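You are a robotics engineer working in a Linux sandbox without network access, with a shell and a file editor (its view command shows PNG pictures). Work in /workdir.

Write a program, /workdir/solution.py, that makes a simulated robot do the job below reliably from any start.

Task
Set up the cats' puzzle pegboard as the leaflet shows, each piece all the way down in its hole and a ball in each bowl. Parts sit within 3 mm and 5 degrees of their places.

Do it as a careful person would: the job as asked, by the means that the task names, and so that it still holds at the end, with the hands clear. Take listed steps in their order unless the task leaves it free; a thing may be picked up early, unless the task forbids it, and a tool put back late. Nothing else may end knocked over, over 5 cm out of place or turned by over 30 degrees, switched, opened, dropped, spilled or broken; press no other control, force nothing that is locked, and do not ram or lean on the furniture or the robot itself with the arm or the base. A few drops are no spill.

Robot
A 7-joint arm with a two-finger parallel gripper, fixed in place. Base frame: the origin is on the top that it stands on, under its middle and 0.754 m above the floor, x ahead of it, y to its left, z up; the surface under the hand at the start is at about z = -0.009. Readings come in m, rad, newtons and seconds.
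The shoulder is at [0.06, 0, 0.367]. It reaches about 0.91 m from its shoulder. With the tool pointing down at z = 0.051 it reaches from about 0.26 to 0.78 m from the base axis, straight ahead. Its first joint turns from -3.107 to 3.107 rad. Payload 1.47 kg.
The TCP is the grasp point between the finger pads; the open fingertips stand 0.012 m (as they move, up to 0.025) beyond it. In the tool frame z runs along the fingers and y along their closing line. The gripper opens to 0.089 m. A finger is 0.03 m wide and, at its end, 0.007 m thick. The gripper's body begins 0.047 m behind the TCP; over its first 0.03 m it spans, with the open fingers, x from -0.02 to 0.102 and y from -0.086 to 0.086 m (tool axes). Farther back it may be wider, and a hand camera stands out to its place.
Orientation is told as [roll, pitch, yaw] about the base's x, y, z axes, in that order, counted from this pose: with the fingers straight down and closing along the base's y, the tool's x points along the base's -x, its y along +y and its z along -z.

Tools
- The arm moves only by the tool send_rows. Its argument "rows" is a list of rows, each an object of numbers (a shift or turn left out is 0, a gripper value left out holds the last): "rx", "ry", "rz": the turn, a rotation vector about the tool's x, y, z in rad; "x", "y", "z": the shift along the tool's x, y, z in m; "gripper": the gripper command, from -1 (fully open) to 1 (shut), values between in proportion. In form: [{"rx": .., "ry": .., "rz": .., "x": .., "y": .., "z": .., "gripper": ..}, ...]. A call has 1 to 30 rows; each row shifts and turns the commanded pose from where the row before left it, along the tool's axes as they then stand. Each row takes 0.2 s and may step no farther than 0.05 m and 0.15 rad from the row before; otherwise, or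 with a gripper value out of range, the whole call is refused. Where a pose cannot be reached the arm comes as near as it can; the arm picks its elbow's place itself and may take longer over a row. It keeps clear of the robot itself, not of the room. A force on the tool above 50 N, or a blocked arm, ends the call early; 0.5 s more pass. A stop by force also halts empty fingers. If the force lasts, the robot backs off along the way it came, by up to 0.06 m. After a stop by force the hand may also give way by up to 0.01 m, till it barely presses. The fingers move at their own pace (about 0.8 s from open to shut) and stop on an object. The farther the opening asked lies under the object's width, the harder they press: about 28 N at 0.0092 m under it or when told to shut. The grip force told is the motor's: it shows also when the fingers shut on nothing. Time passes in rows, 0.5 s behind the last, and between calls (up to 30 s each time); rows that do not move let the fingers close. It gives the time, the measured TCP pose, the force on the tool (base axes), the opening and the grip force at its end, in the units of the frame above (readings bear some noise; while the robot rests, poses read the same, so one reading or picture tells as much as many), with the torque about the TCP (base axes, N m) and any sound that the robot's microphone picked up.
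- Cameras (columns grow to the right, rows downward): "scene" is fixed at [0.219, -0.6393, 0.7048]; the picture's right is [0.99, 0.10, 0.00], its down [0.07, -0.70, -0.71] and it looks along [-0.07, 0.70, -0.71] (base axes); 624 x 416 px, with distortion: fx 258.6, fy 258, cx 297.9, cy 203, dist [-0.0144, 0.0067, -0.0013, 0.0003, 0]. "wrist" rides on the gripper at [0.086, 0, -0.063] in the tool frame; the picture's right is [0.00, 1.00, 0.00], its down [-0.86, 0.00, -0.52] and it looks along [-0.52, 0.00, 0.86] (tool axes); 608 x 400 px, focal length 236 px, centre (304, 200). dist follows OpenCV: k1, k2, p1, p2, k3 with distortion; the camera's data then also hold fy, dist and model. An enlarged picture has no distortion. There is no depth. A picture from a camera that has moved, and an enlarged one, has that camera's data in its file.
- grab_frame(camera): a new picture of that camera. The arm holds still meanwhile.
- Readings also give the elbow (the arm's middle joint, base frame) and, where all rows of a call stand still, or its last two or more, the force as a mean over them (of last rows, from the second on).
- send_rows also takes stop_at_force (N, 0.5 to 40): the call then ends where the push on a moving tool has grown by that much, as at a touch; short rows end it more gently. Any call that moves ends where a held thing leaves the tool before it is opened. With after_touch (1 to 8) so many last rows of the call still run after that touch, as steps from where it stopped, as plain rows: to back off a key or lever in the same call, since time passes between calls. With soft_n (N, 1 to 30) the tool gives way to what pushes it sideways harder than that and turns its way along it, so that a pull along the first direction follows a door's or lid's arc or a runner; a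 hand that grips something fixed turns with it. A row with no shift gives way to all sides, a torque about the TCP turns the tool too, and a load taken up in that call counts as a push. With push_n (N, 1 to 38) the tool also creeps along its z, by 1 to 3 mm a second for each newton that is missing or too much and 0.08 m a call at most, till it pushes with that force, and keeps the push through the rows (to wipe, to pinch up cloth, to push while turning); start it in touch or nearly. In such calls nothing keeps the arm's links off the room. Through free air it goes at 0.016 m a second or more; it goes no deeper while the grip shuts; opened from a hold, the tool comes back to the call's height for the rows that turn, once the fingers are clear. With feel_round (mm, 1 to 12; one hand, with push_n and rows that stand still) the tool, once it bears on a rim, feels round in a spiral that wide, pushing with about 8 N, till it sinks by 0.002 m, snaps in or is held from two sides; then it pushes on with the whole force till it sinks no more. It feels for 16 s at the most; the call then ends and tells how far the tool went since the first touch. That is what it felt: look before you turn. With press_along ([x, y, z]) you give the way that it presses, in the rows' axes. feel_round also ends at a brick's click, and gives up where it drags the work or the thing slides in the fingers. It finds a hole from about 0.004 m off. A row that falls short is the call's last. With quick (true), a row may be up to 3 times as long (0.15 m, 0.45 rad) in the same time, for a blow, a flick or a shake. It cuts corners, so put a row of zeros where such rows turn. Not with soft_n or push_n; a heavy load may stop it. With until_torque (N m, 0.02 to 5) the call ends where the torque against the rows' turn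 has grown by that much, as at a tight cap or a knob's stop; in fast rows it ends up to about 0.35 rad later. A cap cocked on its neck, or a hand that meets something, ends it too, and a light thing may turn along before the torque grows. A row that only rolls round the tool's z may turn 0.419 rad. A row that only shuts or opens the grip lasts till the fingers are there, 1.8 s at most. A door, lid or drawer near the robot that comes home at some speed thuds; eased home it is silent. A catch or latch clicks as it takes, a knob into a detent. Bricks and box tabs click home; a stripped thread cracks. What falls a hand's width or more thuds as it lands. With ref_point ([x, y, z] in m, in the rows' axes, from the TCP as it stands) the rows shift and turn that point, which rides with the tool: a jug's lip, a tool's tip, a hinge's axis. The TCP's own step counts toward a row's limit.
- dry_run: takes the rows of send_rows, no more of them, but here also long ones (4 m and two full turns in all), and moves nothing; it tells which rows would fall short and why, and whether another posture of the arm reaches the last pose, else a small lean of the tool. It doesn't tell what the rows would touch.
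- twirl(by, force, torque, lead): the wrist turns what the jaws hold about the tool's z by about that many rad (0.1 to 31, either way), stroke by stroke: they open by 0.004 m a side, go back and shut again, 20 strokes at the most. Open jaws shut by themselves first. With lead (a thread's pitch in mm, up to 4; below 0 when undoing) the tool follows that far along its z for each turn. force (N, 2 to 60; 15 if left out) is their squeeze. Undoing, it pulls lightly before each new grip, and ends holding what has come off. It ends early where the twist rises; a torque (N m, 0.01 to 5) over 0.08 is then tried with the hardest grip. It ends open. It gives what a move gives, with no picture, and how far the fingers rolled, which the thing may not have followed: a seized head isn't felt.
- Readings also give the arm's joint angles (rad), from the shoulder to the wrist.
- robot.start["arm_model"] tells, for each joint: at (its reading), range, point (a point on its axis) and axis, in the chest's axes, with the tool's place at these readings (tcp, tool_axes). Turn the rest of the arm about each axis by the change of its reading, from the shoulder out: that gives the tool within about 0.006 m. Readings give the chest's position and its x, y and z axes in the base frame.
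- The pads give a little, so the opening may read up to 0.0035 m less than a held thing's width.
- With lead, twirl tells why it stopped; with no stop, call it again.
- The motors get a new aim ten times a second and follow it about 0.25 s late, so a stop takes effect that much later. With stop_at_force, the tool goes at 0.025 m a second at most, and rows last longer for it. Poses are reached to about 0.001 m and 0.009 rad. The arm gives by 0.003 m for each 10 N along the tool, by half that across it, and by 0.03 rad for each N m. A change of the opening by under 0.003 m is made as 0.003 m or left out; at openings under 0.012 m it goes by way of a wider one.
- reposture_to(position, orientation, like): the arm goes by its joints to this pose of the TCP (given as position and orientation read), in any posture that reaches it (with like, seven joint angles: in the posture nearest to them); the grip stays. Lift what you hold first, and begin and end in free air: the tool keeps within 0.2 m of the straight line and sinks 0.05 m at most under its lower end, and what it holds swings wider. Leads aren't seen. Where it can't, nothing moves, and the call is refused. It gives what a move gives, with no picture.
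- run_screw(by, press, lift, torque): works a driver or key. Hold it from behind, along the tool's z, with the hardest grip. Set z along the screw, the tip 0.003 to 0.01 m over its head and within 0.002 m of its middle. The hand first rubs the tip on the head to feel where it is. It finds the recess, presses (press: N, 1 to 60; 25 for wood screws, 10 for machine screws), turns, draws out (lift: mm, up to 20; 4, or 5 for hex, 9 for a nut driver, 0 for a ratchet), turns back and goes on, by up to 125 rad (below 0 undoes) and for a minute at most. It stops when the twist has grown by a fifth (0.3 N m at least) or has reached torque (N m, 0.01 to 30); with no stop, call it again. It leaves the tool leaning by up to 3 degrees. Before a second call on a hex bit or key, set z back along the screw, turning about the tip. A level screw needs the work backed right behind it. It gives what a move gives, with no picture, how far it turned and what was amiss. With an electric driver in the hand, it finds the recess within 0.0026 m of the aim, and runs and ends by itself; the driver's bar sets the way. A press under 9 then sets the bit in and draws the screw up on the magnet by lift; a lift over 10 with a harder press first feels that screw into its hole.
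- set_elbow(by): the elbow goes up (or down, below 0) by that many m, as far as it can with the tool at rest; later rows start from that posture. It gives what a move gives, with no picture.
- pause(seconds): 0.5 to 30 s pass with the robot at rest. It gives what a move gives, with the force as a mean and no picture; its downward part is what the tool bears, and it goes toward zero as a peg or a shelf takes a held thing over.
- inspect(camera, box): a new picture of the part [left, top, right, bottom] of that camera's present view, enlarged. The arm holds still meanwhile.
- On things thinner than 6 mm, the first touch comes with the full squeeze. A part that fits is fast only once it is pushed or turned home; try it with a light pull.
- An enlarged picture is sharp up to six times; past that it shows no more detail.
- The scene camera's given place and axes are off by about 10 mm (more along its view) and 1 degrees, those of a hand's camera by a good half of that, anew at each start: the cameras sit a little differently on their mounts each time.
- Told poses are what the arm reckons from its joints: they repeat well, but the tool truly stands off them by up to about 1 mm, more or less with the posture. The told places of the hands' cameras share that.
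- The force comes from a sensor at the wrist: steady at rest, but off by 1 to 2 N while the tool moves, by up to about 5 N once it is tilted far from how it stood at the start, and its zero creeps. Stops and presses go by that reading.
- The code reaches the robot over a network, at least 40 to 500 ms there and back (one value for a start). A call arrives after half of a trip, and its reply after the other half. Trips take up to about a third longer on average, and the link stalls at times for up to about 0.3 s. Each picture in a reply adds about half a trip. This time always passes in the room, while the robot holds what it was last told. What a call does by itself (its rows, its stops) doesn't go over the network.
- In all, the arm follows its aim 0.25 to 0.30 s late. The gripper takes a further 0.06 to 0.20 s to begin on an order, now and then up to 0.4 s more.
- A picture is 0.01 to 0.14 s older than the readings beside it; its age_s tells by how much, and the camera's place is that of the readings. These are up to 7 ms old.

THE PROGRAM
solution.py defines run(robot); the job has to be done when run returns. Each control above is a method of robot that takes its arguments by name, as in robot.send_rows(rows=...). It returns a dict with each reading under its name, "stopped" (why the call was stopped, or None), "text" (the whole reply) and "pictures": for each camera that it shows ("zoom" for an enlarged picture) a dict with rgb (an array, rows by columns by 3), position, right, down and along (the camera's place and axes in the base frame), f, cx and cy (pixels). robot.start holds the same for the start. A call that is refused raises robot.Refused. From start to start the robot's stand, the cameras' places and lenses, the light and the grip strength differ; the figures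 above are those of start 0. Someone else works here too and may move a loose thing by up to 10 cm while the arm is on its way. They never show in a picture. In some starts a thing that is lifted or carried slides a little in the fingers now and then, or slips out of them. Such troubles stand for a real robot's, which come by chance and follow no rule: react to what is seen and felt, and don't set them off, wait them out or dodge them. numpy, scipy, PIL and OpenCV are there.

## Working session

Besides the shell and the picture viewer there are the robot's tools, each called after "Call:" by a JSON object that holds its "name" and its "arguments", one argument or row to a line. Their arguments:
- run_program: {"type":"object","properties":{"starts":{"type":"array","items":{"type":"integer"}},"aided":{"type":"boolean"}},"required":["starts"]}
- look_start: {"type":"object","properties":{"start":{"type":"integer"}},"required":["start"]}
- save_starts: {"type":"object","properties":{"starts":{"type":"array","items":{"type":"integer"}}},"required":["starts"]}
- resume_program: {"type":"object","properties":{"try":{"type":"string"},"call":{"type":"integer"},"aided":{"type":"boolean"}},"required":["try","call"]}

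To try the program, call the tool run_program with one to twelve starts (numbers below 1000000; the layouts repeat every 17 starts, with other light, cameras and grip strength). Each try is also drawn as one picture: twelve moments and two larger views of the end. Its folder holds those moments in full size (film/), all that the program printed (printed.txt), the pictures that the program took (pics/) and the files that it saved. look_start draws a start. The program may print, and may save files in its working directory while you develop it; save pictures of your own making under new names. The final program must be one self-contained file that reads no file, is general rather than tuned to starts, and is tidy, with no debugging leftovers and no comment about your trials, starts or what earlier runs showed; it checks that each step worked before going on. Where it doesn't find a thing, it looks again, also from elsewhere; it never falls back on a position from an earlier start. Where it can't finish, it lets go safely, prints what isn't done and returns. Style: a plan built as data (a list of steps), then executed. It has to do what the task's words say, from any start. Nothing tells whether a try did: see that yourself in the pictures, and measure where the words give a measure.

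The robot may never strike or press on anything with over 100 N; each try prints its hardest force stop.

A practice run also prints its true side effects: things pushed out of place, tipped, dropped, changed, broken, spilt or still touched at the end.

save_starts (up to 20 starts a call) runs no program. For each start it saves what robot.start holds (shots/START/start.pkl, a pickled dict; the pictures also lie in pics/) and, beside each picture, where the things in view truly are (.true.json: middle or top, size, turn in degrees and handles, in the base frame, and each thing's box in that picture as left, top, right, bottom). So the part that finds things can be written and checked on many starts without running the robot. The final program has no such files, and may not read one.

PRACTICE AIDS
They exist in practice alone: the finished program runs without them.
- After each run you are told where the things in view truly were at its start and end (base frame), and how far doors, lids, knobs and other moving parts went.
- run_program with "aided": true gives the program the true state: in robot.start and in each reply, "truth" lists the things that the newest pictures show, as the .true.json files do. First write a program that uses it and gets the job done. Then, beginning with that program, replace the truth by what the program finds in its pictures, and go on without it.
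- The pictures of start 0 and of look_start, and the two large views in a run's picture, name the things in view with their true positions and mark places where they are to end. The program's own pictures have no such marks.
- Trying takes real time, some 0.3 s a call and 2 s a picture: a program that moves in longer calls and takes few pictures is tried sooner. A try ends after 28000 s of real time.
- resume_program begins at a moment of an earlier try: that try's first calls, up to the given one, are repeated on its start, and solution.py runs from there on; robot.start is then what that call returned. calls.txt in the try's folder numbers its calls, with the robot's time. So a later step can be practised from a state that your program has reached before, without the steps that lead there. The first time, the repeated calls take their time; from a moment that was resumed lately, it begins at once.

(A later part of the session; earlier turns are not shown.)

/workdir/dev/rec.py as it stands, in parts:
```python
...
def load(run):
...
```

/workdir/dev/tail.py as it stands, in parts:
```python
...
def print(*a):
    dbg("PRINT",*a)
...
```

Call:
{"name": "run_program", "arguments": {
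  "starts": [68,0,34,51,85,100],
  "aided": true
}}

```text
start 68: the program ran to its end; ended at 134 s after 68 calls; force stops 0; side effects: none; picture: runs/018_start68/film.png
truly, at the start (base frame, m): wavy rib middle [0.549, 0.051, 0.025], turned -132.0 degrees; wavy rib middle [0.176, -0.367, 0.025], turned -132.0 degrees; short cone middle [0.067, -0.189, 0.027], turned -132.0 degrees; short cone middle [0.027, -0.234, 0.027], turned -132.0 degrees; short cone middle [-0.013, -0.278, 0.027], turned -132.0 degrees; paw bowl middle [0.462, 0.059, 0.028], turned -132.0 degrees; paw bowl middle [0.479, 0.146, 0.028], turned -132.0 degrees; paw bowl middle [0.563, 0.173, 0.028], turned -132.0 degrees; arched tunnel middle [0.127, -0.323, 0.035], turned -132.0 degrees; tall cone middle [0.114, -0.231, 0.039], turned -132.0 degrees; tall cone middle [0.074, -0.275, 0.039], turned -132.0 degrees; tall cone middle [0.034, -0.32, 0.039], turned -132.0 degrees; toadstool peg middle [0.404, 0.107, 0.035], turned -132.0 degrees; rattle ball middle [0.379, 0.169, 0.021], turned -132.0 degrees; rattle ball middle [0.42, 0.215, 0.021], turned -132.0 degrees; rattle ball middle [0.461, 0.262, 0.021], turned -132.0 degrees
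truly, at the end (base frame, m): wavy rib middle [0.549, 0.051, 0.025], turned -132.0 degrees; wavy rib middle [0.176, -0.367, 0.025], turned -132.0 degrees; short cone middle [0.067, -0.189, 0.027], turned -132.0 degrees; short cone middle [0.027, -0.234, 0.027], turned -132.0 degrees; short cone middle [-0.013, -0.278, 0.027], turned -132.0 degrees; paw bowl middle [0.462, 0.059, 0.028], turned -132.0 degrees; paw bowl middle [0.479, 0.146, 0.028], turned -132.0 degrees; paw bowl middle [0.563, 0.173, 0.028], turned -132.0 degrees; arched tunnel middle [0.161, -0.112, 0.039], turned 48.0 degrees; tall cone middle [0.114, -0.231, 0.039], turned -132.0 degrees; tall cone middle [0.074, -0.275, 0.039], turned -132.0 degrees; tall cone middle [0.034, -0.32, 0.039], turned -132.0 degrees; toadstool peg middle [0.404, 0.107, 0.035], turned -132.0 degrees; rattle ball middle [0.379, 0.169, 0.021], turned -132.0 degrees; rattle ball middle [0.42, 0.215, 0.021], turned -132.0 degrees; rattle ball middle [0.461, 0.262, 0.021], turned -132.0 degrees
[68] PRINT done

start 0: the program ran to its end; ended at 162 s after 70 calls; force stops 0; side effects: none; picture: runs/018_start0/film.png
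truly, at the start (base frame, m): wavy rib middle [0.549, 0.052, 0.019], turned -132.0 degrees; wavy rib middle [0.176, -0.367, 0.019], turned -132.0 degrees; short cone middle [0.067, -0.189, 0.021], turned -132.0 degrees; short cone middle [0.027, -0.234, 0.021], turned -132.0 degrees; short cone middle [-0.013, -0.278, 0.021], turned -132.0 degrees; paw bowl middle [0.462, 0.059, 0.022], turned -132.0 degrees; paw bowl middle [0.479, 0.146, 0.022], turned -132.0 degrees; paw bowl middle [0.563, 0.173, 0.022], turned -132.0 degrees; arched tunnel middle [0.127, -0.323, 0.029], turned -132.0 degrees; tall cone middle [0.114, -0.231, 0.033], turned -132.0 degrees; tall cone middle [0.074, -0.275, 0.033], turned -132.0 degrees; tall cone middle [0.034, -0.32, 0.033], turned -132.0 degrees; toadstool peg middle [0.404, 0.107, 0.029], turned -132.0 degrees; rattle ball middle [0.379, 0.169, 0.016], turned -132.0 degrees; rattle ball middle [0.42, 0.216, 0.016], turned -132.0 degrees; rattle ball middle [0.461, 0.262, 0.016], turned -132.0 degrees
truly, at the end (base frame, m): wavy rib middle [0.549, 0.052, 0.019], turned -132.0 degrees; wavy rib middle [0.176, -0.367, 0.019], turned -132.0 degrees; short cone middle [0.067, -0.189, 0.021], turned -132.0 degrees; short cone middle [0.027, -0.234, 0.021], turned -132.0 degrees; short cone middle [-0.013, -0.278, 0.021], turned -132.0 degrees; paw bowl middle [0.462, 0.059, 0.022], turned -132.0 degrees; paw bowl middle [0.479, 0.146, 0.022], turned -132.0 degrees; paw bowl middle [0.563, 0.173, 0.022], turned -132.0 degrees; arched tunnel middle [0.162, -0.112, 0.034], turned 49.0 degrees; tall cone middle [0.114, -0.231, 0.033], turned -132.0 degrees; tall cone middle [0.074, -0.275, 0.033], turned -132.0 degrees; tall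 cone middle [0.034, -0.32, 0.033], turned -132.0 degrees; toadstool peg middle [0.404, 0.107, 0.029], turned -132.0 degrees; rattle ball middle [0.379, 0.169, 0.016], turned -132.0 degrees; rattle ball middle [0.42, 0.216, 0.016], turned -132.0 degrees; rattle ball middle [0.461, 0.262, 0.016], turned -132.0 degrees
[70] PRINT done

start 34: the program ran to its end; ended at 170 s after 78 calls; force stops 0; side effects: none; picture: runs/018_start34/film.png
truly, at the start (base frame, m): wavy rib middle [0.549, 0.051, 0.024], turned -132.0 degrees; wavy rib middle [0.176, -0.367, 0.024], turned -132.0 degrees; short cone middle [0.067, -0.189, 0.026], turned -132.0 degrees; short cone middle [0.027, -0.234, 0.026], turned -132.0 degrees; short cone middle [-0.013, -0.278, 0.026], turned -132.0 degrees; paw bowl middle [0.462, 0.059, 0.027], turned -132.0 degrees; paw bowl middle [0.479, 0.146, 0.027], turned -132.0 degrees; paw bowl middle [0.563, 0.173, 0.027], turned -132.0 degrees; arched tunnel middle [0.127, -0.323, 0.034], turned -132.0 degrees; tall cone middle [0.114, -0.231, 0.038], turned -132.0 degrees; tall cone middle [0.074, -0.275, 0.038], turned -132.0 degrees; tall cone middle [0.034, -0.32, 0.038], turned -132.0 degrees; toadstool peg middle [0.404, 0.107, 0.034], turned -132.0 degrees; rattle ball middle [0.379, 0.169, 0.02], turned -132.0 degrees; rattle ball middle [0.42, 0.215, 0.02], turned -132.0 degrees; rattle ball middle [0.461, 0.262, 0.02], turned -132.0 degrees
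truly, at the end (base frame, m): wavy rib middle [0.549, 0.051, 0.024], turned -132.0 degrees; wavy rib middle [0.176, -0.367, 0.024], turned -132.0 degrees; short cone middle [0.067, -0.189, 0.026], turned -132.0 degrees; short cone middle [0.027, -0.234, 0.026], turned -132.0 degrees; short cone middle [-0.013, -0.278, 0.026], turned -132.0 degrees; paw bowl middle [0.462, 0.059, 0.027], turned -132.0 degrees; paw bowl middle [0.479, 0.146, 0.027], turned -132.0 degrees; paw bowl middle [0.563, 0.173, 0.027], turned -132.0 degrees; arched tunnel middle [0.162, -0.113, 0.038], turned 49.0 degrees; tall cone middle [0.114, -0.231, 0.038], turned -132.0 degrees; tall cone middle [0.074, -0.275, 0.038], turned -132.0 degrees; tall cone middle [0.034, -0.32, 0.038], turned -132.0 degrees; toadstool peg middle [0.404, 0.107, 0.034], turned -132.0 degrees; rattle ball middle [0.379, 0.169, 0.02], turned -132.0 degrees; rattle ball middle [0.42, 0.215, 0.02], turned -132.0 degrees; rattle ball middle [0.462, 0.262, 0.02], turned -132.0 degrees
[78] PRINT done

start 51: the program ran to its end; ended at 172 s after 78 calls; force stops 0; side effects: none; picture: runs/018_start51/film.png
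truly, at the start (base frame, m): wavy rib middle [0.549, 0.051, 0.019], turned -132.0 degrees; wavy rib middle [0.176, -0.367, 0.019], turned -132.0 degrees; short cone middle [0.067, -0.189, 0.021], turned -132.0 degrees; short cone middle [0.027, -0.234, 0.021], turned -132.0 degrees; short cone middle [-0.013, -0.278, 0.021], turned -132.0 degrees; paw bowl middle [0.462, 0.059, 0.022], turned -132.0 degrees; paw bowl middle [0.479, 0.146, 0.022], turned -132.0 degrees; paw bowl middle [0.563, 0.173, 0.022], turned -132.0 degrees; arched tunnel middle [0.127, -0.323, 0.029], turned -132.0 degrees; tall cone middle [0.114, -0.231, 0.033], turned -132.0 degrees; tall cone middle [0.074, -0.275, 0.033], turned -132.0 degrees; tall cone middle [0.034, -0.32, 0.033], turned -132.0 degrees; toadstool peg middle [0.404, 0.107, 0.029], turned -132.0 degrees; rattle ball middle [0.379, 0.169, 0.016], turned -132.0 degrees; rattle ball middle [0.42, 0.215, 0.016], turned -132.0 degrees; rattle ball middle [0.461, 0.262, 0.016], turned -132.0 degrees
truly, at the end (base frame, m): wavy rib middle [0.549, 0.051, 0.019], turned -132.0 degrees; wavy rib middle [0.176, -0.367, 0.019], turned -132.0 degrees; short cone middle [0.066, -0.189, 0.021], turned -132.0 degrees; short cone middle [0.027, -0.233, 0.021], turned -132.0 degrees; short cone middle [-0.013, -0.278, 0.021], turned -132.0 degrees; paw bowl middle [0.462, 0.059, 0.022], turned -132.0 degrees; paw bowl middle [0.479, 0.146, 0.022], turned -132.0 degrees; paw bowl middle [0.563, 0.173, 0.022], turned -132.0 degrees; arched tunnel middle [0.161, -0.112, 0.034], turned 48.0 degrees; tall cone middle [0.113, -0.231, 0.033], turned -132.0 degrees; tall cone middle [0.074, -0.275, 0.033], turned -132.0 degrees; tall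 cone middle [0.034, -0.32, 0.033], turned -132.0 degrees; toadstool peg middle [0.404, 0.107, 0.029], turned -132.0 degrees; rattle ball middle [0.379, 0.169, 0.016], turned -132.0 degrees; rattle ball middle [0.42, 0.215, 0.016], turned -132.0 degrees; puzzle pegboard middle [0.283, -0.086, 0.007], turned -132.0 degrees
[78] PRINT done

start 85: the program ran to its end; ended at 675 s after 383 calls; force stops 0; side effects: none; picture: runs/018_start85/film.png
truly, at the start (base frame, m): wavy rib middle [0.549, 0.051, 0.023], turned -132.0 degrees; wavy rib middle [0.176, -0.367, 0.023], turned -132.0 degrees; short cone middle [0.067, -0.189, 0.025], turned -132.0 degrees; short cone middle [0.027, -0.234, 0.025], turned -132.0 degrees; short cone middle [-0.013, -0.278, 0.025], turned -132.0 degrees; paw bowl middle [0.462, 0.059, 0.026], turned -132.0 degrees; paw bowl middle [0.479, 0.146, 0.026], turned -132.0 degrees; paw bowl middle [0.563, 0.173, 0.026], turned -132.0 degrees; arched tunnel middle [0.127, -0.323, 0.033], turned -132.0 degrees; tall cone middle [0.114, -0.231, 0.037], turned -132.0 degrees; tall cone middle [0.074, -0.275, 0.037], turned -132.0 degrees; tall cone middle [0.034, -0.32, 0.037], turned -132.0 degrees; toadstool peg middle [0.404, 0.107, 0.033], turned -132.0 degrees; rattle ball middle [0.379, 0.169, 0.019], turned -132.0 degrees; rattle ball middle [0.42, 0.215, 0.019], turned -132.0 degrees; rattle ball middle [0.461, 0.262, 0.019], turned -132.0 degrees
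truly, at the end (base frame, m): wavy rib middle [0.549, 0.051, 0.023], turned -132.0 degrees; wavy rib middle [0.176, -0.367, 0.023], turned -132.0 degrees; short cone middle [0.067, -0.189, 0.025], turned -132.0 degrees; short cone middle [0.027, -0.233, 0.025], turned -132.0 degrees; short cone middle [-0.013, -0.278, 0.025], turned -132.0 degrees; paw bowl middle [0.462, 0.059, 0.026], turned -132.0 degrees; paw bowl middle [0.479, 0.146, 0.026], turned -132.0 degrees; paw bowl middle [0.563, 0.173, 0.026], turned -132.0 degrees; arched tunnel middle [0.162, -0.111, 0.037], turned -132.0 degrees; tall cone middle [0.114, -0.231, 0.037], turned -132.0 degrees; tall cone middle [0.074, -0.275, 0.037], turned -132.0 degrees; tall cone middle [0.034, -0.32, 0.037], turned -132.0 degrees; toadstool peg middle [0.404, 0.107, 0.033], turned -132.0 degrees; rattle ball middle [0.379, 0.169, 0.019], turned -132.0 degrees; rattle ball middle [0.42, 0.215, 0.019], turned -132.0 degrees; rattle ball middle [0.462, 0.262, 0.019], turned -132.0 degrees
[199] PRINT The arched tunnel: it is not where it was seen.
[274] PRINT The arched tunnel: it is not where it was seen.
[316] PRINT The arched tunnel: it is not where it was seen.
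[383] PRINT done

start 100: the program ran to its end; ended at 180 s after 82 calls; force stops 0; side effects: none; picture: runs/018_start100/film.png
truly, at the start (base frame, m): wavy rib middle [0.563, -0.029, 0.026], turned -140.0 degrees; wavy rib middle [0.132, -0.386, 0.026], turned -140.0 degrees; short cone middle [0.05, -0.194, 0.028], turned -140.0 degrees; short cone middle [0.004, -0.232, 0.028], turned -140.0 degrees; short cone middle [-0.042, -0.27, 0.028], turned -140.0 degrees; paw bowl middle [0.478, -0.008, 0.029], turned -140.0 degrees; paw bowl middle [0.508, 0.075, 0.029], turned -140.0 degrees; paw bowl middle [0.595, 0.089, 0.029], turned -140.0 degrees; arched tunnel middle [0.09, -0.336, 0.036], turned -140.0 degrees; tall cone middle [0.09, -0.242, 0.04], turned -140.0 degrees; tall cone middle [0.044, -0.281, 0.04], turned -140.0 degrees; tall cone middle [-0.002, -0.319, 0.04], turned -140.0 degrees; toadstool peg middle [0.428, 0.047, 0.036], turned -140.0 degrees; rattle ball middle [0.413, 0.113, 0.022], turned -140.0 degrees; rattle ball middle [0.461, 0.152, 0.022], turned -140.0 degrees; rattle ball middle [0.508, 0.192, 0.022], turned -140.0 degrees
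truly, at the end (base frame, m): wavy rib middle [0.563, -0.029, 0.026], turned -140.0 degrees; wavy rib middle [0.132, -0.386, 0.026], turned -140.0 degrees; short cone middle [0.05, -0.194, 0.028], turned -140.0 degrees; short cone middle [0.004, -0.232, 0.028], turned -140.0 degrees; short cone middle [-0.042, -0.27, 0.028], turned -140.0 degrees; paw bowl middle [0.478, -0.008, 0.029], turned -140.0 degrees; paw bowl middle [0.508, 0.075, 0.029], turned -140.0 degrees; paw bowl middle [0.595, 0.089, 0.029], turned -140.0 degrees; arched tunnel middle [0.155, -0.133, 0.041], turned 39.0 degrees; tall cone middle [0.09, -0.242, 0.04], turned -140.0 degrees; tall cone middle [0.044, -0.281, 0.04], turned -140.0 degrees; tall cone middle [-0.002, -0.319, 0.04], turned -140.0 degrees; toadstool peg middle [0.428, 0.047, 0.036], turned -140.0 degrees; rattle ball middle [0.413, 0.113, 0.022], turned -140.0 degrees; rattle ball middle [0.461, 0.152, 0.022], turned -140.0 degrees; rattle ball middle [0.508, 0.192, 0.022], turned -140.0 degrees
[82] PRINT done
```

```bash
cd /workdir && for s in 68 0 34 51 100; do echo "== $s"; grep -v calibrate runs/018_start$s/log.txt | sed -n '5,40p' | sed 's/the tool went since the first touch//; s/; the commanded.*//' | cut -c1-130; done; echo; grep -v calibrate runs/018_start85/log.txt | sed 's/the tool went since the first touch//; s/; the commanded.*//' | cut -c1-150
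```

```text
== 68
[50] sight [-2.1 -0.1 -0.7] [-0.   0.4 -0.1] 0.95 | err [-0.4 -1.5 -0.8] tilt 16/16
[53]    at [-0.6 -0.1 11.2  0. ] [ 0.2 -0.4  1.3]
[54] >> 101.0 [': [-0.0002, 0.001, -0.0024]', 'stopped in row 3: it sank and bears again, or is held from two sides
[56] sight [-0.7 -0.1  0.7] [-0.2  0.5  0. ] 0.97 | err [-0.2 -1.3 -0. ] tilt 16/16
[56]    at [-1.9 -0.3  9.   0. ] [ 0.04 -1.05  8.29]
[57]    at [-0.9 -1.  -0.   0. ] [0.5 2.1 3.4]
[57] turned in 0.283 True
[58] >> 122.2 ["out of reach, approached as far as the arm can: row 3 (row 3: the arm would meet the robot's body; short by 0.", '
[60] sight [-0.1 -0.4  1.2] [0.6 1.6 0.6] 0.95 | err [ 0.5 -2.1 -0.6] tilt 1/0
[60]    at [-0.7 -1.2  0.4  0. ] [ 0.99 -0.54  7.35]
[60]    at [-0.7 -1.2  0.4  0. ] [ 0.99 -0.54  7.35]
[64] measure arched tunnel 0.97 [-0.  0.  0.] 0.001 h -0.3 | err [ 0.5 -1.   0.2] tilt 0/0
[64] rests [-0.1 -0.4  0. ] board [ 0.   0.4 -0. ]
[68] PRINT done
[68] real 248 cpu 19
== 0
[51] sight [-2.6  0.7 -0.7] [-0.1  0.4 -0.3] 0.97 | err [-0.3 -0.4  0.3] tilt 16/16
[55]    at [ 0.7  0.  12.8  0. ] [0.1 0.6 0.6]
[56] >> 123.7 [': [-0.0024, -0.0011, -0.0044]']
[58] sight [ 0.7 -0.2  0.7] [ 0.4  0.6 -0.2] 0.97 | err [-0.9 -0.4  0.4] tilt 18/18
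[58]    at [-1.5 -0.4  8.8  0. ] [0.15 0.57 7.7 ]
[59]    at [-0.5 -0.3  0.8  0. ] [-1.6  0.8 -0.1]
[59] turned in 0.307 True
[60] >> 147.1 [': [-0.001, 0.0007, 0.0004]']
[62] sight [-0.   0.2  1.2] [ 0.5  0.6 -0.1] 0.94 | err [-0.6 -1.  -0.3] tilt 1/1
[62]    at [-0.5 -1.4  1.6  0. ] [-0.79  0.96  7.3 ]
[62]    at [-0.5 -1.4  1.6  0. ] [-0.79  0.96  7.3 ]
[66] measure arched tunnel 0.97 [1.  0.8 0. ] 0.009 h -0.8 | err [0.4 0.3 0.3] tilt 0/0
[66] rests [0.5 0.2 0.6] board [ 0.5  0.6 -0.6]
[70] PRINT done
[70] real 316 cpu 22
== 34
[47] transfer arched tunnel cost [0.75 0.07 0.33] pick [-1.43  0.35  0.07  0.4   0.34 -0.87] drop [-0.66  0.15  0.07 -0.52  0.04  
[52] measure arched tunnel 0.98 [-0.2 -0.2 -0. ] 0.002 h -0.6 | err [-0.5 -0.5  0.3] tilt 0/0
[54] gripped 0.0399 0.04 27.4 [-0.25  0.01  0.24] [-1.1  0.7  0.3]
[60] sight [-1.4  0.2 -2.2] [-0.  -2.8  0.3] 0.97 | err [-1.1 -0.6 -1.7] tilt 16/16
[63]    at [-0.7  0.5  8.7  0. ] [-0.3 -0.3  0.7]
[64] >> 135.8 [': [0.0003, -0.0004, -0.0003]']
[66] sight [ 0.1 -0.2  0.1] [-0.  -0.6 -0.2] 0.94 | err [-0.9 -0.8 -1.2] tilt 16/17
[66]    at [-0.2  0.7  8.2  0. ] [-0.63 -0.79  7.74]
[67]    at [ 0.3 -0.4  1.7  0. ] [-2.5  1.6  2.2]
[67] turned in 0.286 True
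[68] >> 156.4 [': [-0.0019, -0.0002, -0.0012]', 'stopped in row 3: it sank and bears again, or is held from two sides
[70] sight [0.5 0.  0.9] [-0.2  0.5  0.7] 0.95 | err [-1.  -1.1 -0. ] tilt 1/1
[70]    at [-1.  -1.1  0.3  0. ] [-3.32  0.19  7.49]
[70]    at [-1.  -1.1  0.3  0. ] [-3.32  0.19  7.49]
[74] measure arched tunnel 0.96 [-0.2 -1.   0. ] 0.007 h -0.0 | err [-1.5 -0.6  0.3] tilt 0/0
[74] rests [-0.7 -0.7 -0.1] board [ 0.5 -0.3  0.1]
[78] PRINT done
[78] real 305 cpu 21
== 51
[52] measure arched tunnel 0.97 [ 0.8 -1.3 -0. ] 0.006 h -0.6 | err [ 0.4 -0.4  1. ] tilt 0/0
[54] gripped 0.04 0.04 23.3 [ 0.12  0.02 -0.15] [ 0.1 -0.5 -0.3]
[60] sight [-2.1  0.2 -0.4] [ 0.2  0.5 -0.2] 0.96 | err [-1.1 -0.4  0.8] tilt 17/17
[63]    at [ 0.4 -0.4 11.9  0. ] [-0.1 -0.8 -0.1]
[64] >> 136.2 [': [-0.0014, -0.0003, -0.0041]']
[66] sight [ 0.3 -0.1  0.7] [-0.   0.1 -0. ] 0.98 | err [-0.5 -1.2  0.6] tilt 17/17
[66]    at [-1.3 -0.4  8.8  0. ] [ 1.34 -1.83  6.97]
[67]    at [-0.9 -0.1  1.3  0. ] [ 0.6 -3.2  1.4]
[67] turned in 0.298 True
[68] >> 158.7 [': [0.0006, -0.0007, -0.0026]', 'stopped in row 3: it sank and bears again, or is held from two sides
[70] sight [ 0.5 -0.8  2.3] [-1.4 -0.2  1. ] 0.96 | err [-0.7 -0.8  0.3] tilt 1/1
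[70]    at [-0.9 -1.4  0.2  0. ] [ 0.44 -0.97  7.61]
[70]    at [-0.9 -1.4  0.2  0. ] [ 0.44 -0.97  7.61]
[74] measure arched tunnel 0.97 [-0.2 -0.7 -0. ] 0.009 h -0.1 | err [-0.3 -0.6  0. ] tilt 0/0
[74] rests [-0.1 -0.9 -0.1] board [-0.1  0.2  0.1]
[78] PRINT done
[78] real 323 cpu 24
== 100
[57] gripped 0.04 0.04 27.7 [ 0.42 -0.98 -0.08] [ 0.5 -0.2 -0.6]
[63] sight [-2.  -0.2 -0.2] [-0.1  0.5  0.1] 0.97 | err [-0.2 -0.8  0.6] tilt 8/8
[67]    at [-1.  -0.3 10.3  0. ] [-0.3  0.4  0.5]
[68] >> 153.8 [': [-0.0017, 0.0006, -0.0018]', 'stopped in row 3: it sank and bears again, or is held from two sides
[70] sight [ 0.6 -0.5  0.7] [-0.8  1.2  0.7] 0.97 | err [-0.5 -0.   0.8] tilt 7/6
[70]    at [-1.8 -0.3  5.1  0. ] [-0.58  0.55  6.98]
[71]    at [-0.7 -0.8 -0.1  0. ] [0.4 0.2 1. ]
[71] turned in 0.115 True
[72] >> 162.9 [': [-0.0002, -0.0009, 0.0002]', 'stopped in row 3: it sank and bears again, or is held from two sides
[74] sight [-0.4 -0.2  0.5] [0.  0.9 0.5] 0.94 | err [-0.4 -0.8  0.3] tilt 1/0
[74]    at [-1.4 -1.4  0.3  0. ] [-0.79  0.15  7.7 ]
[74]    at [-1.4 -1.4  0.3  0. ] [-0.79  0.15  7.7 ]
[78] measure arched tunnel 0.98 [ 0.2 -0.2  0. ] 0.001 h -0.7 | err [ 0.8 -0.1  0.2] tilt 0/0
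[78] rests [ 0.1 -0.5  0.4] board [ 0.1  0.3 -0.4]
[82] PRINT done
[82] real 249 cpu 23

[10] leaflet 16 473.304
[46] any arched tunnel [(0.0, 1.0), (0.0, 1.0), (0.0, 1.0), (0.0, 1.0), (0.0, 1.0)]
[50] any arched tunnel [(0.14, 0.81), (0.09, 0.72), (0.05, 0.13), (0.04, -0.0), (0.03, 0.99)]
[51] any arched tunnel [(0.59, -0.99), (0.46, -0.98), (0.44, -0.98), (0.34, 1.0), (0.32, 0.99)]
[52] any arched tunnel [(0.59, -1.0), (0.53, -0.98), (0.53, -0.99), (0.28, 1.0), (0.23, -0.02)]
[53] any arched tunnel [(0.3, 0.99), (0.24, -0.99), (0.23, 1.0), (0.23, 1.0), (0.21, 1.0)]
[59] any arched tunnel [(0.68, 0.99), (0.67, 0.99), (0.67, 0.99), (0.66, 0.99), (0.66, 0.68)]
[59] found arched tunnel True | err [33.7 33.4 -8.2] tilt 6/0
[60] transfer arched tunnel cost [0.75 0.09 0.26] pick [-1.32  0.32  0.06  0.44  0.27 -1.24] drop [-0.65  0.15  0.07 -0.52  0.04  1.5 ]
[65] measure arched tunnel 0.03 [ 2.5  2.  -9.4] 0.244 h -7.4 | err [ 34.   37.8 -17.4] tilt 0/0
[65] forget arched tunnel [ 0.161 -0.29   0.025]
[65] PRINT The arched tunnel: it is not where it was seen.
[73] any arched tunnel [(0.02, 0.8), (0.01, -0.01), (0.0, 1.0), (0.0, 1.0), (0.0, 1.0)]
[74] any arched tunnel [(0.56, 0.43), (0.41, 0.6), (0.33, -0.99), (0.31, 0.99), (0.3, -0.98)]
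[78] any arched tunnel [(0.63, 1.0), (0.62, 1.0), (0.12, 0.68), (0.11, 0.11), (0.1, 1.0)]
[79] any arched tunnel [(0.5, 1.0), (0.42, 0.68), (0.42, 0.05), (0.42, 0.03), (0.38, -0.12)]
[83] any arched tunnel [(0.12, 0.86), (0.11, 1.0), (0.11, 0.99), (0.11, 0.97), (0.1, -0.99)]
[84] any arched tunnel [(0.25, 0.9), (0.19, -0.05), (0.14, -0.0), (0.13, -1.0), (0.12, -1.0)]
[88] any arched tunnel [(0.18, 0.23), (0.09, -0.02), (0.08, -0.04), (0.05, 1.0), (0.05, 1.0)]
[89] any arched tunnel [(0.54, 1.0), (0.49, 1.0), (0.4, -0.98), (0.38, 1.0), (0.36, 1.0)]
[95] any arched tunnel [(0.16, 0.15), (0.15, 1.0), (0.14, 0.99), (0.14, 0.81), (0.13, 0.81)]
[96] any arched tunnel [(0.23, 0.15), (0.17, -0.96), (0.14, -0.07), (0.12, -0.99), (0.11, -1.0)]
[97] any arched tunnel [(0.17, 1.0), (0.16, 1.0), (0.14, 0.99), (0.14, 0.99), (0.13, 1.0)]
[98] any arched tunnel [(0.24, 0.01), (0.21, -0.01), (0.18, 0.79), (0.18, -0.3), (0.17, 1.0)]
[102] any arched tunnel [(0.55, 1.0), (0.53, 1.0), (0.53, 1.0), (0.53, 1.0), (0.53, 1.0)]
[106] any arched tunnel [(0.28, -1.0), (0.2, 0.82), (0.16, -0.0), (0.15, -1.0), (0.12, -0.99)]
[111] any arched tunnel [(0.19, -0.94), (0.09, -0.99), (0.09, -1.0), (0.07, 0.83), (0.06, 0.12)]
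[112] any arched tunnel [(0.18, -0.96), (0.16, -0.97), (0.13, -0.97), (0.1, -0.99), (0.01, 1.0)]
[113] any arched tunnel [(0.51, 0.9), (0.51, 0.02), (0.45, -0.05), (0.43, 0.75), (0.42, 0.85)]
[114] any arched tunnel [(0.31, 0.62), (0.2, -0.99), (0.19, 0.65), (0.19, -1.0), (0.18, -0.98)]
[118] any arched tunnel [(0.05, -0.98), (0.04, 1.0), (0.04, 1.0), (0.04, 0.99), (0.04, 0.99)]
[122] any arched tunnel [(0.51, 0.74), (0.45, 0.73), (0.32, 0.68), (0.2, -1.0), (0.2, -1.0)]
[123] any arched tunnel [(0.63, 0.62), (0.33, 0.78), (0.32, 1.0), (0.31, 1.0), (0.27, 0.75)]
[135] any arched tunnel [(0.13, -1.0), (0.12, 0.82), (0.12, -0.05), (0.1, -0.98), (0.1, -1.0)]
[141] any arched tunnel [(0.08, -1.0), (0.07, 0.13), (0.07, -0.99), (0.06, -0.07), (0.06, -0.99)]
[142] dry 13 would fall short: row 7, 8, 9, 10, 11 (row 7: the arm would meet the robot's body; short by 0.007 m and 0.017 rad; another posture of the
[146] dry 19 would fall short: row 11, 12, 13, 14, 15, 16, 17, 18, 19 (row 11: joint 1 at its end (1 is at the shoulder); short by 0.031 m and 0.07 ra
[147] dry 19 would fall short: row 17, 18, 19 (row 17: the arm would meet the robot's body; short by 0.037 m and 0.07 rad; no clear posture reaches th
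[148] dry 19 would fall short: row 11, 12, 13, 14, 15, 16, 17, 18, 19 (row 11: joint 1 at its end (1 is at the shoulder); short by 0.03 m and 0.07 rad
[149] dry 19 would fall short: row 17, 18, 19 (row 17: the arm would meet the robot's body; short by 0.044 m and 0.087 rad; no clear posture reaches t
[150] dry 20 would fall short: row 10, 11, 12, 13, 14, 15, 16, 17, 18, 19, 20 (row 10: joint 1 at its end (1 is at the shoulder); short by 0.016 m and
[151] dry 20 would fall short: row 17, 18, 19, 20 (row 17: the arm would meet the robot's body; short by 0.077 m and 0.14 rad; another posture of the 
[152] dry 20 would fall short: row 10, 11, 12, 13, 14, 15, 16, 17, 18, 19, 20 (row 10: joint 1 at its end (1 is at the shoulder); short by 0.016 m and
[153] dry 20 would fall short: row 16, 18, 19, 20 (row 16: the arm would meet the robot's body; short by 0.011 m and 0.017 rad; another posture of the
[154] dry 20 would fall short: row 12, 13, 14, 15, 16, 17, 18, 19, 20 (row 12: joint 1 at its end (1 is at the shoulder); short by 0.036 m and 0.122 r
[155] dry 20 would fall short: row 10, 11, 12, 13, 14, 15, 16, 17, 18, 19, 20 (row 10: joint 1 at its end (1 is at the shoulder); short by 0.056 m and
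[156] dry 20 would fall short: row 13, 18, 19, 20 (row 13: the arm would meet the robot's body; short by 0.012 m and 0.017 rad; another posture of the
[157] dry 20 would fall short: row 10, 11, 12, 13, 14, 15, 16, 17, 18, 19, 20 (row 10: joint 1 at its end (1 is at the shoulder); short by 0.055 m and
[158] dry 17 would fall short: row 11, 15, 16, 17 (row 11: the arm would meet the robot's body; short by 0.042 m and 0.087 rad; no clear posture reach
[159] dry 17 would fall short: row 15, 16, 17 (row 15: the arm would meet the robot's body; short by 0.022 m and 0.035 rad; no clear posture reaches t
[160] dry 17 would fall short: row 10, 11, 12, 13, 14, 15, 16, 17 (row 10: joint 1 at its end (1 is at the shoulder); short by 0.028 m and 0.07 rad; n
[161] dry 17 would fall short: row 15, 16, 17 (row 15: the arm would meet the robot's body; short by 0.022 m and 0.035 rad; no clear posture reaches t
[162] dry 21 would fall short: row 13, 14, 15, 16, 17, 18, 19, 20, 21 (row 13: joint 1, 5 at its end (1 is at the shoulder); short by 0.021 m and 0.07
[163] dry 21 would fall short: row 10, 11, 12, 13, 14, 15, 16, 17, 18, 19, 20, 21 (row 10: joint 1 at its end (1 is at the shoulder); short by 0.038 m
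[164] dry 21 would fall short: row 17, 19, 20, 21 (row 17: the arm would meet the robot's body; short by 0.051 m and 0.087 rad; another posture of the
[165] dry 21 would fall short: row 10, 11, 12, 13, 14, 15, 16, 17, 18, 19, 20, 21 (row 10: joint 1 at its end (1 is at the shoulder); short by 0.037 m
[168] dry 16 would fall short: row 9, 10, 11, 12, 13, 14, 15, 16 (row 9: the arm would meet the robot's body; short by 0.01 m and 0.017 rad; another p
[169] dry 16 would fall short: row 8, 9, 10, 11, 12, 13, 14, 15 (row 8: the arm would meet the robot's body; short by 0.01 m and 0.017 rad; another po
[170] dry 16 would fall short: row 9, 10, 11, 12, 13, 14, 15, 16 (row 9: the arm would meet the robot's body; short by 0.012 m and 0.017 rad; another 
[171] dry 16 would fall short: row 6, 7, 8, 9, 10, 11, 12, 13, 14, 15, 16 (row 6: the arm would meet the robot's body; short by 0.024 m and 0.035 rad;
[176] any arched tunnel [(0.29, 0.98), (0.27, 0.98), (0.26, 0.73), (0.22, 0.78), (0.21, -0.25)]
[177] any arched tunnel [(0.32, 0.7), (0.23, 0.8), (0.19, -0.3), (0.17, -0.02), (0.14, 0.99)]
[182] any arched tunnel [(0.48, -1.0), (0.45, -1.0), (0.44, -1.0), (0.33, 0.09), (0.24, -1.0)]
[186] any arched tunnel [(0.41, -0.96), (0.36, -0.97), (0.2, 0.98), (0.19, 1.0), (0.19, 1.0)]
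[187] any arched tunnel [(0.41, -0.96), (0.39, -0.96), (0.37, -0.96), (0.2, 0.98), (0.19, 0.99)]
[188] any arched tunnel [(0.0, 1.0), (0.0, 1.0), (0.0, 1.0), (0.0, 1.0), (0.0, 1.0)]
[193] found arched tunnel False | err [ 0.5 -0.6  2. ] tilt 0/0
[194] transfer arched tunnel cost [0.75 0.07 0.26] pick [-1.43  0.35  0.07  0.4   0.34 -0.86] drop [-0.65  0.15  0.07 -0.52  0.04  1.5 ]
[199] measure arched tunnel 0.34 [-0.4 -0.7  0. ] 0.006 h -0.7 | err [ 0.1 -1.3  2. ] tilt 0/0
[199] forget arched tunnel [ 0.127 -0.324  0.035]
[199] PRINT The arched tunnel: it is not where it was seen.
[207] any arched tunnel [(0.33, 1.0), (0.33, 1.0), (0.33, 1.0), (0.33, 1.0), (0.32, 1.0)]
[211] any arched tunnel [(0.22, 1.0), (0.21, 1.0), (0.18, -0.99), (0.17, -1.0), (0.16, 1.0)]
[215] any arched tunnel [(0.51, 1.0), (0.51, 1.0), (0.5, 1.0), (0.5, 1.0), (0.5, -0.99)]
[219] any arched tunnel [(0.13, -1.0), (0.09, -0.99), (0.06, -0.99), (0.05, 0.89), (0.04, 0.97)]
[223] any arched tunnel [(0.14, -0.98), (0.1, -0.98), (0.09, -0.99), (0.08, 0.76), (0.07, -0.98)]
[224] any arched tunnel [(0.04, 0.98), (0.04, 0.88), (0.03, 1.0), (0.03, 1.0), (0.03, 0.79)]
[225] any arched tunnel [(0.26, 0.96), (0.25, 0.82), (0.22, 0.73), (0.22, 0.06), (0.2, 0.04)]
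[226] any arched tunnel [(0.68, -0.99), (0.67, -1.0), (0.6, 1.0), (0.59, 1.0), (0.59, 0.99)]
[226] found arched tunnel True | err [ 259.  -316.1  -11. ] tilt 171/0
[226] refused False True [-1.14  0.68  0.05  0.66  0.06 -1.01] [ 0.016  0.26   0.051 -0.75   0.6   -2.245]
[227] refused False True [-1.14  0.68  0.05  0.66  0.06 -1.01] [-0.072  0.227  0.051 -0.941 -0.19  -1.371]
[228] refused False True [-1.14  0.68  0.05  0.66  0.06 -1.01] [-0.337  0.293  0.051  0.911 -0.303  1.25 ]
[229] refused False True [-1.14  0.68  0.05  0.66  0.06 -1.01] [-0.242  0.319  0.051  0.895  0.346  1.939]
[232] refused False True [-1.14  0.68  0.05  0.66  0.06 -1.01] [ 0.016  0.26   0.051 -0.75   0.6   -2.245]
[233] refused False True [-1.14  0.68  0.05  0.66  0.06 -1.01] [-0.072  0.227  0.051 -0.941 -0.19  -1.371]
[234] refused False True [-1.14  0.68  0.05  0.66  0.06 -1.01] [-0.337  0.293  0.051  0.911 -0.303  1.25 ]
[235] refused False True [-1.14  0.68  0.05  0.66  0.06 -1.01] [-0.242  0.319  0.051  0.895  0.346  1.939]
[236] refused False True [-1.14  0.68  0.05  0.66  0.06 -1.01] [-0.422  0.296  0.051  0.819  0.501  2.12 ]
[237] refused False True [-1.14  0.68  0.05  0.66  0.06 -1.01] [-0.183  0.224  0.051 -0.853  0.44  -2.046]
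[238] refused False True [-1.14  0.68  0.05  0.66  0.06 -1.01] [-0.317  0.196  0.051 -0.867 -0.413 -1.127]
[239] refused False True [-1.14  0.68  0.05  0.66  0.06 -1.01] [-0.199  0.309  0.087 -0.551  0.256  1.091]
[240] refused False True [-1.14  0.68  0.05  0.66  0.06  2.13] [-0.199  0.309  0.087 -0.551  0.256 -2.05 ]
[241] refused False True [-1.12  0.69  0.03  0.22 -0.45 -2.7 ] [-0.214  0.295  0.067  0.09   0.175 -0.456]
[242] refused False True [-1.14  0.68  0.05  0.66  0.06 -1.01] [-0.105  0.305  0.087 -0.588 -0.154  1.783]
[243] refused False True [-1.14  0.68  0.05  0.66  0.06 -1.01] [-0.27   0.232  0.074  0.668  0.008 -1.098]
[244] refused False True [-1.14  0.68  0.05  0.66  0.06  2.13] [-0.105  0.305  0.087 -0.588 -0.154 -1.358]
[245] refused False True [-1.14  0.68  0.05  0.66  0.06 -1.01] [-0.343  0.263  0.074  0.43   0.51  -0.239]
[246] refused False True [-1.14  0.68  0.05  0.66  0.06  2.13] [-0.343  0.263  0.074  0.43   0.51  -3.381]
[247] refused False True [-1.12  0.69  0.03  0.22 -0.45 -2.7 ] [-0.091  0.285  0.067 -0.163  0.111  0.992]
[248] refused False True [-1.14  0.68  0.05  0.66  0.06 -1.01] [-0.309  0.298  0.074 -0.034  0.667  0.512]
[249] refused False True [-1.14  0.68  0.05  0.66  0.06  2.13] [-0.309  0.298  0.074 -0.034  0.667 -2.629]
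[250] refused False True [-1.08  0.75  0.04  0.2  -0.46  0.41] [-0.297  0.285  0.057 -0.182 -0.075 -1.159]
[251] refused False True [-1.14  0.68  0.05  0.66  0.06 -1.01] [-0.135  0.235  0.087  0.534 -0.291 -2.114]
[252] refused False True [-1.14  0.68  0.05  0.66  0.06 -1.01] [-0.211  0.317  0.074 -0.449  0.494  1.2  ]
[253] refused False True [-1.14  0.68  0.05  0.66  0.06  2.13] [-0.211  0.317  0.074 -0.449  0.494 -1.942]
[254] refused False True [-1.14  0.68  0.05  0.66  0.06 -1.01] [-0.255  0.241  0.087  0.558  0.24  -1.209]
[255] refused False True [-1.14  0.68  0.05  0.66  0.06 -1.01] [-0.098  0.314  0.074 -0.659  0.106  1.872]
[256] refused False True [-1.14  0.68  0.05  0.66  0.06  2.13] [-0.098  0.314  0.074 -0.659  0.106 -1.269]
[257] refused False True [-1.14  0.68  0.05  0.66  0.06 -1.01] [-0.311  0.266  0.087  0.193  0.576 -0.368]
[258] refused False True [-1.14  0.68  0.05  0.66  0.06 -1.01] [-0.014  0.288  0.074 -0.572 -0.344  2.574]
[259] refused False True [-1.14  0.68  0.05  0.66  0.06  2.13] [-0.014  0.288  0.074 -0.572 -0.344 -0.568]
[260] refused False True [-1.14  0.68  0.05  0.66  0.06 -1.01] [-0.281  0.294  0.087 -0.255  0.552  0.388]
[261] refused False True [-1.14  0.68  0.05  0.66  0.06  2.13] [-0.281  0.294  0.087 -0.255  0.552 -2.754]
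[262] refused False True [-1.12  0.69  0.03  0.22 -0.45 -2.7 ] [-0.261  0.28   0.067  0.184  0.069 -1.195]
[263] refused False True [-1.14  0.68  0.05  0.66  0.06 -1.01] [-0.383  0.284  0.087 -0.589  0.151  1.275]
[264] refused False True [-1.14  0.68  0.05  0.66  0.06  2.13] [-0.383  0.284  0.087 -0.589  0.151 -1.866]
[265] refused False True [-1.12  0.69  0.03  0.22 -0.45 -2.7 ] [-0.408  0.271  0.067  0.054  0.189 -0.262]
[266] refused False True [-1.14  0.68  0.05  0.66  0.06 -1.01] [-0.284  0.274  0.087 -0.551 -0.256  1.962]
[267] refused False True [-1.14  0.68  0.05  0.66  0.06 -1.01] [-0.526  0.213  0.074  0.644  0.176 -0.842]
[269] transfer arched tunnel cost [3.   0.87 0.32] pick [-1.14  0.68  0.05  0.66  0.06  2.13] drop [-0.28  0.27  0.09 -0.55 -0.26 -1.18]
[274] measure arched tunnel 0.07 [-0.6 -1.   6.2] 0.147 h -2.4 | err [ 254.6 -316.    -5.2] tilt 177/0
[274] forget arched tunnel [ 0.386 -0.639  0.022]
[274] PRINT The arched tunnel: it is not where it was seen.
[282] any arched tunnel [(0.18, -1.0), (0.13, 0.86), (0.12, 0.99), (0.12, -0.08), (0.12, -1.0)]
[283] any arched tunnel [(0.3, 1.0), (0.29, 0.99), (0.28, 0.99), (0.28, 0.99), (0.27, 0.99)]
[284] any arched tunnel [(0.2, 0.82), (0.07, -0.98), (0.06, 0.04), (0.05, -0.03), (0.05, -0.99)]
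[285] any arched tunnel [(0.26, 0.79), (0.25, -0.95), (0.21, 0.78), (0.21, 0.07), (0.21, -0.96)]
[289] any arched tunnel [(0.23, -0.99), (0.19, -0.98), (0.18, 0.98), (0.17, 0.97), (0.17, -0.99)]
[301] any arched tunnel [(0.12, 0.99), (0.11, 0.99), (0.07, 0.78), (0.05, -0.11), (0.04, -0.05)]
[302] any arched tunnel [(0.48, -0.98), (0.39, -0.99), (0.31, 1.0), (0.31, 1.0), (0.3, 1.0)]
[303] any arched tunnel [(0.54, -1.0), (0.48, -0.99), (0.4, -0.98), (0.27, 1.0), (0.26, 1.0)]
[304] any arched tunnel [(0.33, 0.99), (0.33, -0.97), (0.26, 0.99), (0.26, -0.99), (0.23, -0.99)]
[308] any arched tunnel [(0.68, 0.99), (0.68, 0.99), (0.68, 0.99), (0.68, 0.99), (0.67, 1.0)]
[308] found arched tunnel True | err [35.3 33.7 -4. ] tilt 7/0
[309] dry 28 would fall short: row 27 (row 27: the arm would meet the robot's body; short by 0.013 m and 0.122 rad; another posture of the arm reaches
[309] refused False False [-1.12  0.3   0.06 -0.56  0.01  1.77] [-0.625  0.152  0.073 -0.521  0.053  1.469]
[311] transfer arched tunnel cost [0.7  0.06 0.72] pick [-1.31  0.32  0.06  0.26  0.21 -1.23] drop [-0.65  0.15  0.07 -0.35  0.03  1.49]
[316] measure arched tunnel 0.1 [ 4.9 -4.6 -8.5] 0.224 h -9.4 | err [ 37.2  34.9 -12.5] tilt 7/0
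[316] forget arched tunnel [ 0.162 -0.289  0.029]
[316] PRINT The arched tunnel: it is not where it was seen.
[324] any arched tunnel [(0.37, 1.0), (0.37, 1.0), (0.37, 1.0), (0.36, 1.0), (0.06, 0.99)]
[325] any arched tunnel [(0.47, 0.57), (0.37, 0.22), (0.33, -0.99), (0.32, 0.99), (0.32, 0.99)]
[329] any arched tunnel [(0.01, 0.01), (0.0, 1.0), (0.0, 1.0), (0.0, 1.0), (0.0, 1.0)]
[330] any arched tunnel [(0.51, 1.0), (0.43, 1.0), (0.37, 0.99), (0.37, -0.97), (0.34, 0.99)]
[334] any arched tunnel [(0.09, -0.03), (0.07, 1.0), (0.07, 1.0), (0.07, 0.86), (0.06, 1.0)]
[335] any arched tunnel [(0.24, 0.91), (0.14, 0.95), (0.13, 0.94), (0.13, 0.05), (0.1, -0.99)]
[336] any arched tunnel [(0.25, 0.9), (0.19, -0.07), (0.15, -0.01), (0.14, 0.98), (0.12, 0.03)]
[342] any arched tunnel [(0.17, 0.27), (0.1, -0.95), (0.08, -0.04), (0.08, -0.08), (0.07, 1.0)]
[343] any arched tunnel [(0.61, -1.0), (0.54, 0.71), (0.47, -0.99), (0.41, 0.06), (0.32, -0.98)]
[346] found arched tunnel False | err [ 0.9 -0.8  2. ] tilt 0/0
[347] transfer arched tunnel cost [0.93 0.19 0.08] pick [-1.28  0.31  0.07 -0.44 -0.28  2.13] drop [-0.63  0.15  0.07 -0.52  0.05  1.47]
[352] measure arched tunnel 0.6 [2.5 3.4 0. ] 0.004 h -2.4 | err [3.4 2.6 2. ] tilt 0/0
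[354] gripped 0.04 0.04 28.1 [ 0.08  0.44 -0.98] [ 0.1 -0.3  0.3]
[359] sight [-4.2 -0.3 -1.1] [ 0.3  0.3 -0.1] 0.96 | err [ 0.6 -0.5  0.7] tilt 16/16
[361]    at [-1.   0.1  8.5  0. ] [-0.4 -0.1 -0.3]
[362] >> 652.4 [': [0.0, 0.0002, 0.0]']
[364] sight [-0.5 -0.5  0.6] [0.  0.8 0.4] 0.96 | err [ 0.8 -0.2  0.8] tilt 16/16
[364]    at [-1.1 -0.4  8.7  0. ] [-0.85 -1.45  6.38]
[365]    at [-0.1 -1.2  0.7  0. ] [-2.6  0.  -3. ]
[365] turned in 0.28 True
[366] >> 668.1 ["out of reach, approached as far as the arm can: row 3 (row 3: the arm would meet the robot's body; short by 0.", ': [-0.0021, 0.0005,
[368] sight [0.3 0.3 7.1] [0.1 2.4 0.5] 0.74 | err [ 1.8 -0.7 -3. ] tilt 3/0
[368]    at [ 3.4 -1.6 -4.3  0. ] [-0.65 -0.17  6.79]
[368]    at [ 3.4 -1.6 -4.3  0. ] [-0.65 -0.17  6.79]
[370] >> 671.9 ["out of reach, approached as far as the arm can: row 1 (row 1: the arm would meet the robot's body; short by 0."]
[370] short 55.6 0.003 None
[372] measure arched tunnel 0.98 [ 0.7  2.7 -0. ] 0.005 h -0.6 | err [0.6 0.9 2. ] tilt 0/0
[372] rests [0.7 0.4 0.7] board [-0.1  2.3 -0.7]
[373] >> 673.2 ["stopped in row 1: the arm was blocked (arm near the robot's body)
[373] short 367.4 0.0 stopped in row 1: the arm was blocked (arm near the robot's body)
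[374] dry 20 would fall short: row 1 (row 1: the arm would meet the robot's body; short by 0.015 m and 0.0 rad; another posture of the arm reaches the
[375] dry 20 would fall short: row 1 (row 1: the arm would meet the robot's body; short by 0.015 m and 0.0 rad; another posture of the arm reaches the
[376] dry 17 would fall short: row 1 (row 1: the arm would meet the robot's body; short by 0.015 m and 0.0 rad; another posture of the arm reaches the
[377] dry 17 would fall short: row 1 (row 1: the arm would meet the robot's body; short by 0.015 m and 0.0 rad; another posture of the arm reaches the
[378] dry 15 would fall short: row 1 (row 1: the arm would meet the robot's body; short by 0.015 m and 0.0 rad; another posture of the arm reaches the
[379] dry 15 would fall short: row 1 (row 1: the arm would meet the robot's body; short by 0.015 m and 0.0 rad; another posture of the arm reaches the
[380] dry 15 would fall short: row 1 (row 1: the arm would meet the robot's body; short by 0.015 m and 0.0 rad; another posture of the arm reaches the
[381] dry 15 would fall short: row 1 (row 1: the arm would meet the robot's body; short by 0.015 m and 0.0 rad; another posture of the arm reaches the
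[382] >> 675.2 ["stopped in row 1: the arm was blocked (arm near the robot's body)
[382] short 367.4 0.0 stopped in row 1: the arm was blocked (arm near the robot's body)
[383] dry 16 would fall short: row 1 (row 1: the arm would meet the robot's body; short by 0.015 m and 0.0 rad; another posture of the arm reaches the
[383] no view [ 0.28817099 -0.09118708  0.02102982] 0.3
[383] PRINT done
[383] real 856 cpu 270
```

```bash
cd /workdir && cat dev/show.py dev/rec.py; python - <<'E'
import pickle
start,calls=pickle.load(open('runs/018_start85/rec.pkl','rb'))
print([i+1 for i,c in enumerate(calls) if c[0]=='grab_frame'][:22],[i+1 for i,c in enumerate(calls) if c[0]=='inspect'][:12])
E
grep calibrate runs/018_start85/log.txt | tail -2
```

```text
"""show.py run call... : montage of the pictures taken at or right before these recorder call numbers"""
import sys; sys.path[:0]=['.','dev']
import rec,viz,cv2,glob
run=glob.glob('runs/'+sys.argv[1]+'*')[0]; sc=float(sys.argv[2]); start,calls=rec.load(run); ims=[]
for c in map(int,sys.argv[3:]):
    i=c-1
    while not(isinstance(calls[i][2],dict) and calls[i][2].get('pictures')): i-=1
    im=list(calls[i][2]['pictures'].values())[0]['rgb'][...,::-1].copy(); im=cv2.resize(im,None,fx=sc,fy=sc,interpolation=cv2.INTER_AREA); cv2.putText(im,str(i+1),(3,14),0,.5,(0,0,255),1); ims.append(im)
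viz.sheet(ims,min(len(ims),int(3/sc)))
"""load(run) -> (start, calls); calls = [(name, kwargs, reply)], pictures re-attached from pics/ by checksum"""
import pickle,glob,numpy as np
from PIL import Image
def load(run):
    start,calls=pickle.load(open(f'{run}/rec.pkl','rb'))
    ims={}
    for f in glob.glob(f'{run}/pics/*.png'):
        a=np.array(Image.open(f).convert('RGB')); ims[int(a.astype(np.int64).sum())]=(a,f)
    for r in [start]+[c[2] for c in calls]:
        if isinstance(r,dict):
            for p in (r.get('pictures') or {}).values(): p['rgb'],p['file']=ims.get(p['rgb'],(None,None))
    return start,calls
def views(run,S,corr=None):
    """[(call number, camera, View, truth)]"""
    import re
    start,calls=load(run)
    if corr is None:
        l=[l for l in open(f'{run}/log.txt') if 'calibrate' in l][-1]; x=np.array(l.split('[')[2].split(']')[0].split(),float); corr=x[:6]; board=S.frame(x[6:9],S.turn(x[9]*S.Z))
    class R: pass
    R.start=start; arm=S.Arm(R); out=[]
    for i,(n,k,r) in enumerate(calls):
        if not isinstance(r,dict): continue
        if 'position' in r: arm.reading=r
        if r.get('pictures'):
            p=list(r['pictures'].values())[0]
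            v=S.View(p,corr,arm.pose,arm.gap) if k['camera']=='wrist' else S.View(p)
            v.file=p['file']; out.append((i+1,k['camera'],v,r.get('truth')))
    return out,board,start
[5, 8, 13, 16, 19, 22, 25, 30, 33, 36, 39, 42, 45, 49, 58, 64, 69, 72, 77, 82, 87, 94] [9, 10, 46, 50, 51, 52, 53, 59, 65, 73, 74, 78]
[30] calibrate [-0.002   0.0001  0.0093 -0.0091 -0.0022 -0.0114  0.2882 -0.0912  0.0211 -2.294 ] [40, 34, 35, 38, 34, 37] 0.181
[36] calibrate [-0.0017  0.0004  0.0094 -0.0072 -0.004  -0.0079  0.2882 -0.0912  0.021  -2.2977] [40, 34, 35, 38, 34, 37, 16, 22] 0.197
```

```bash
cd /workdir && python dev/show.py 018_start85 0.75 36 39 59 102 199 226 352 368
```

```text
(no output)
```

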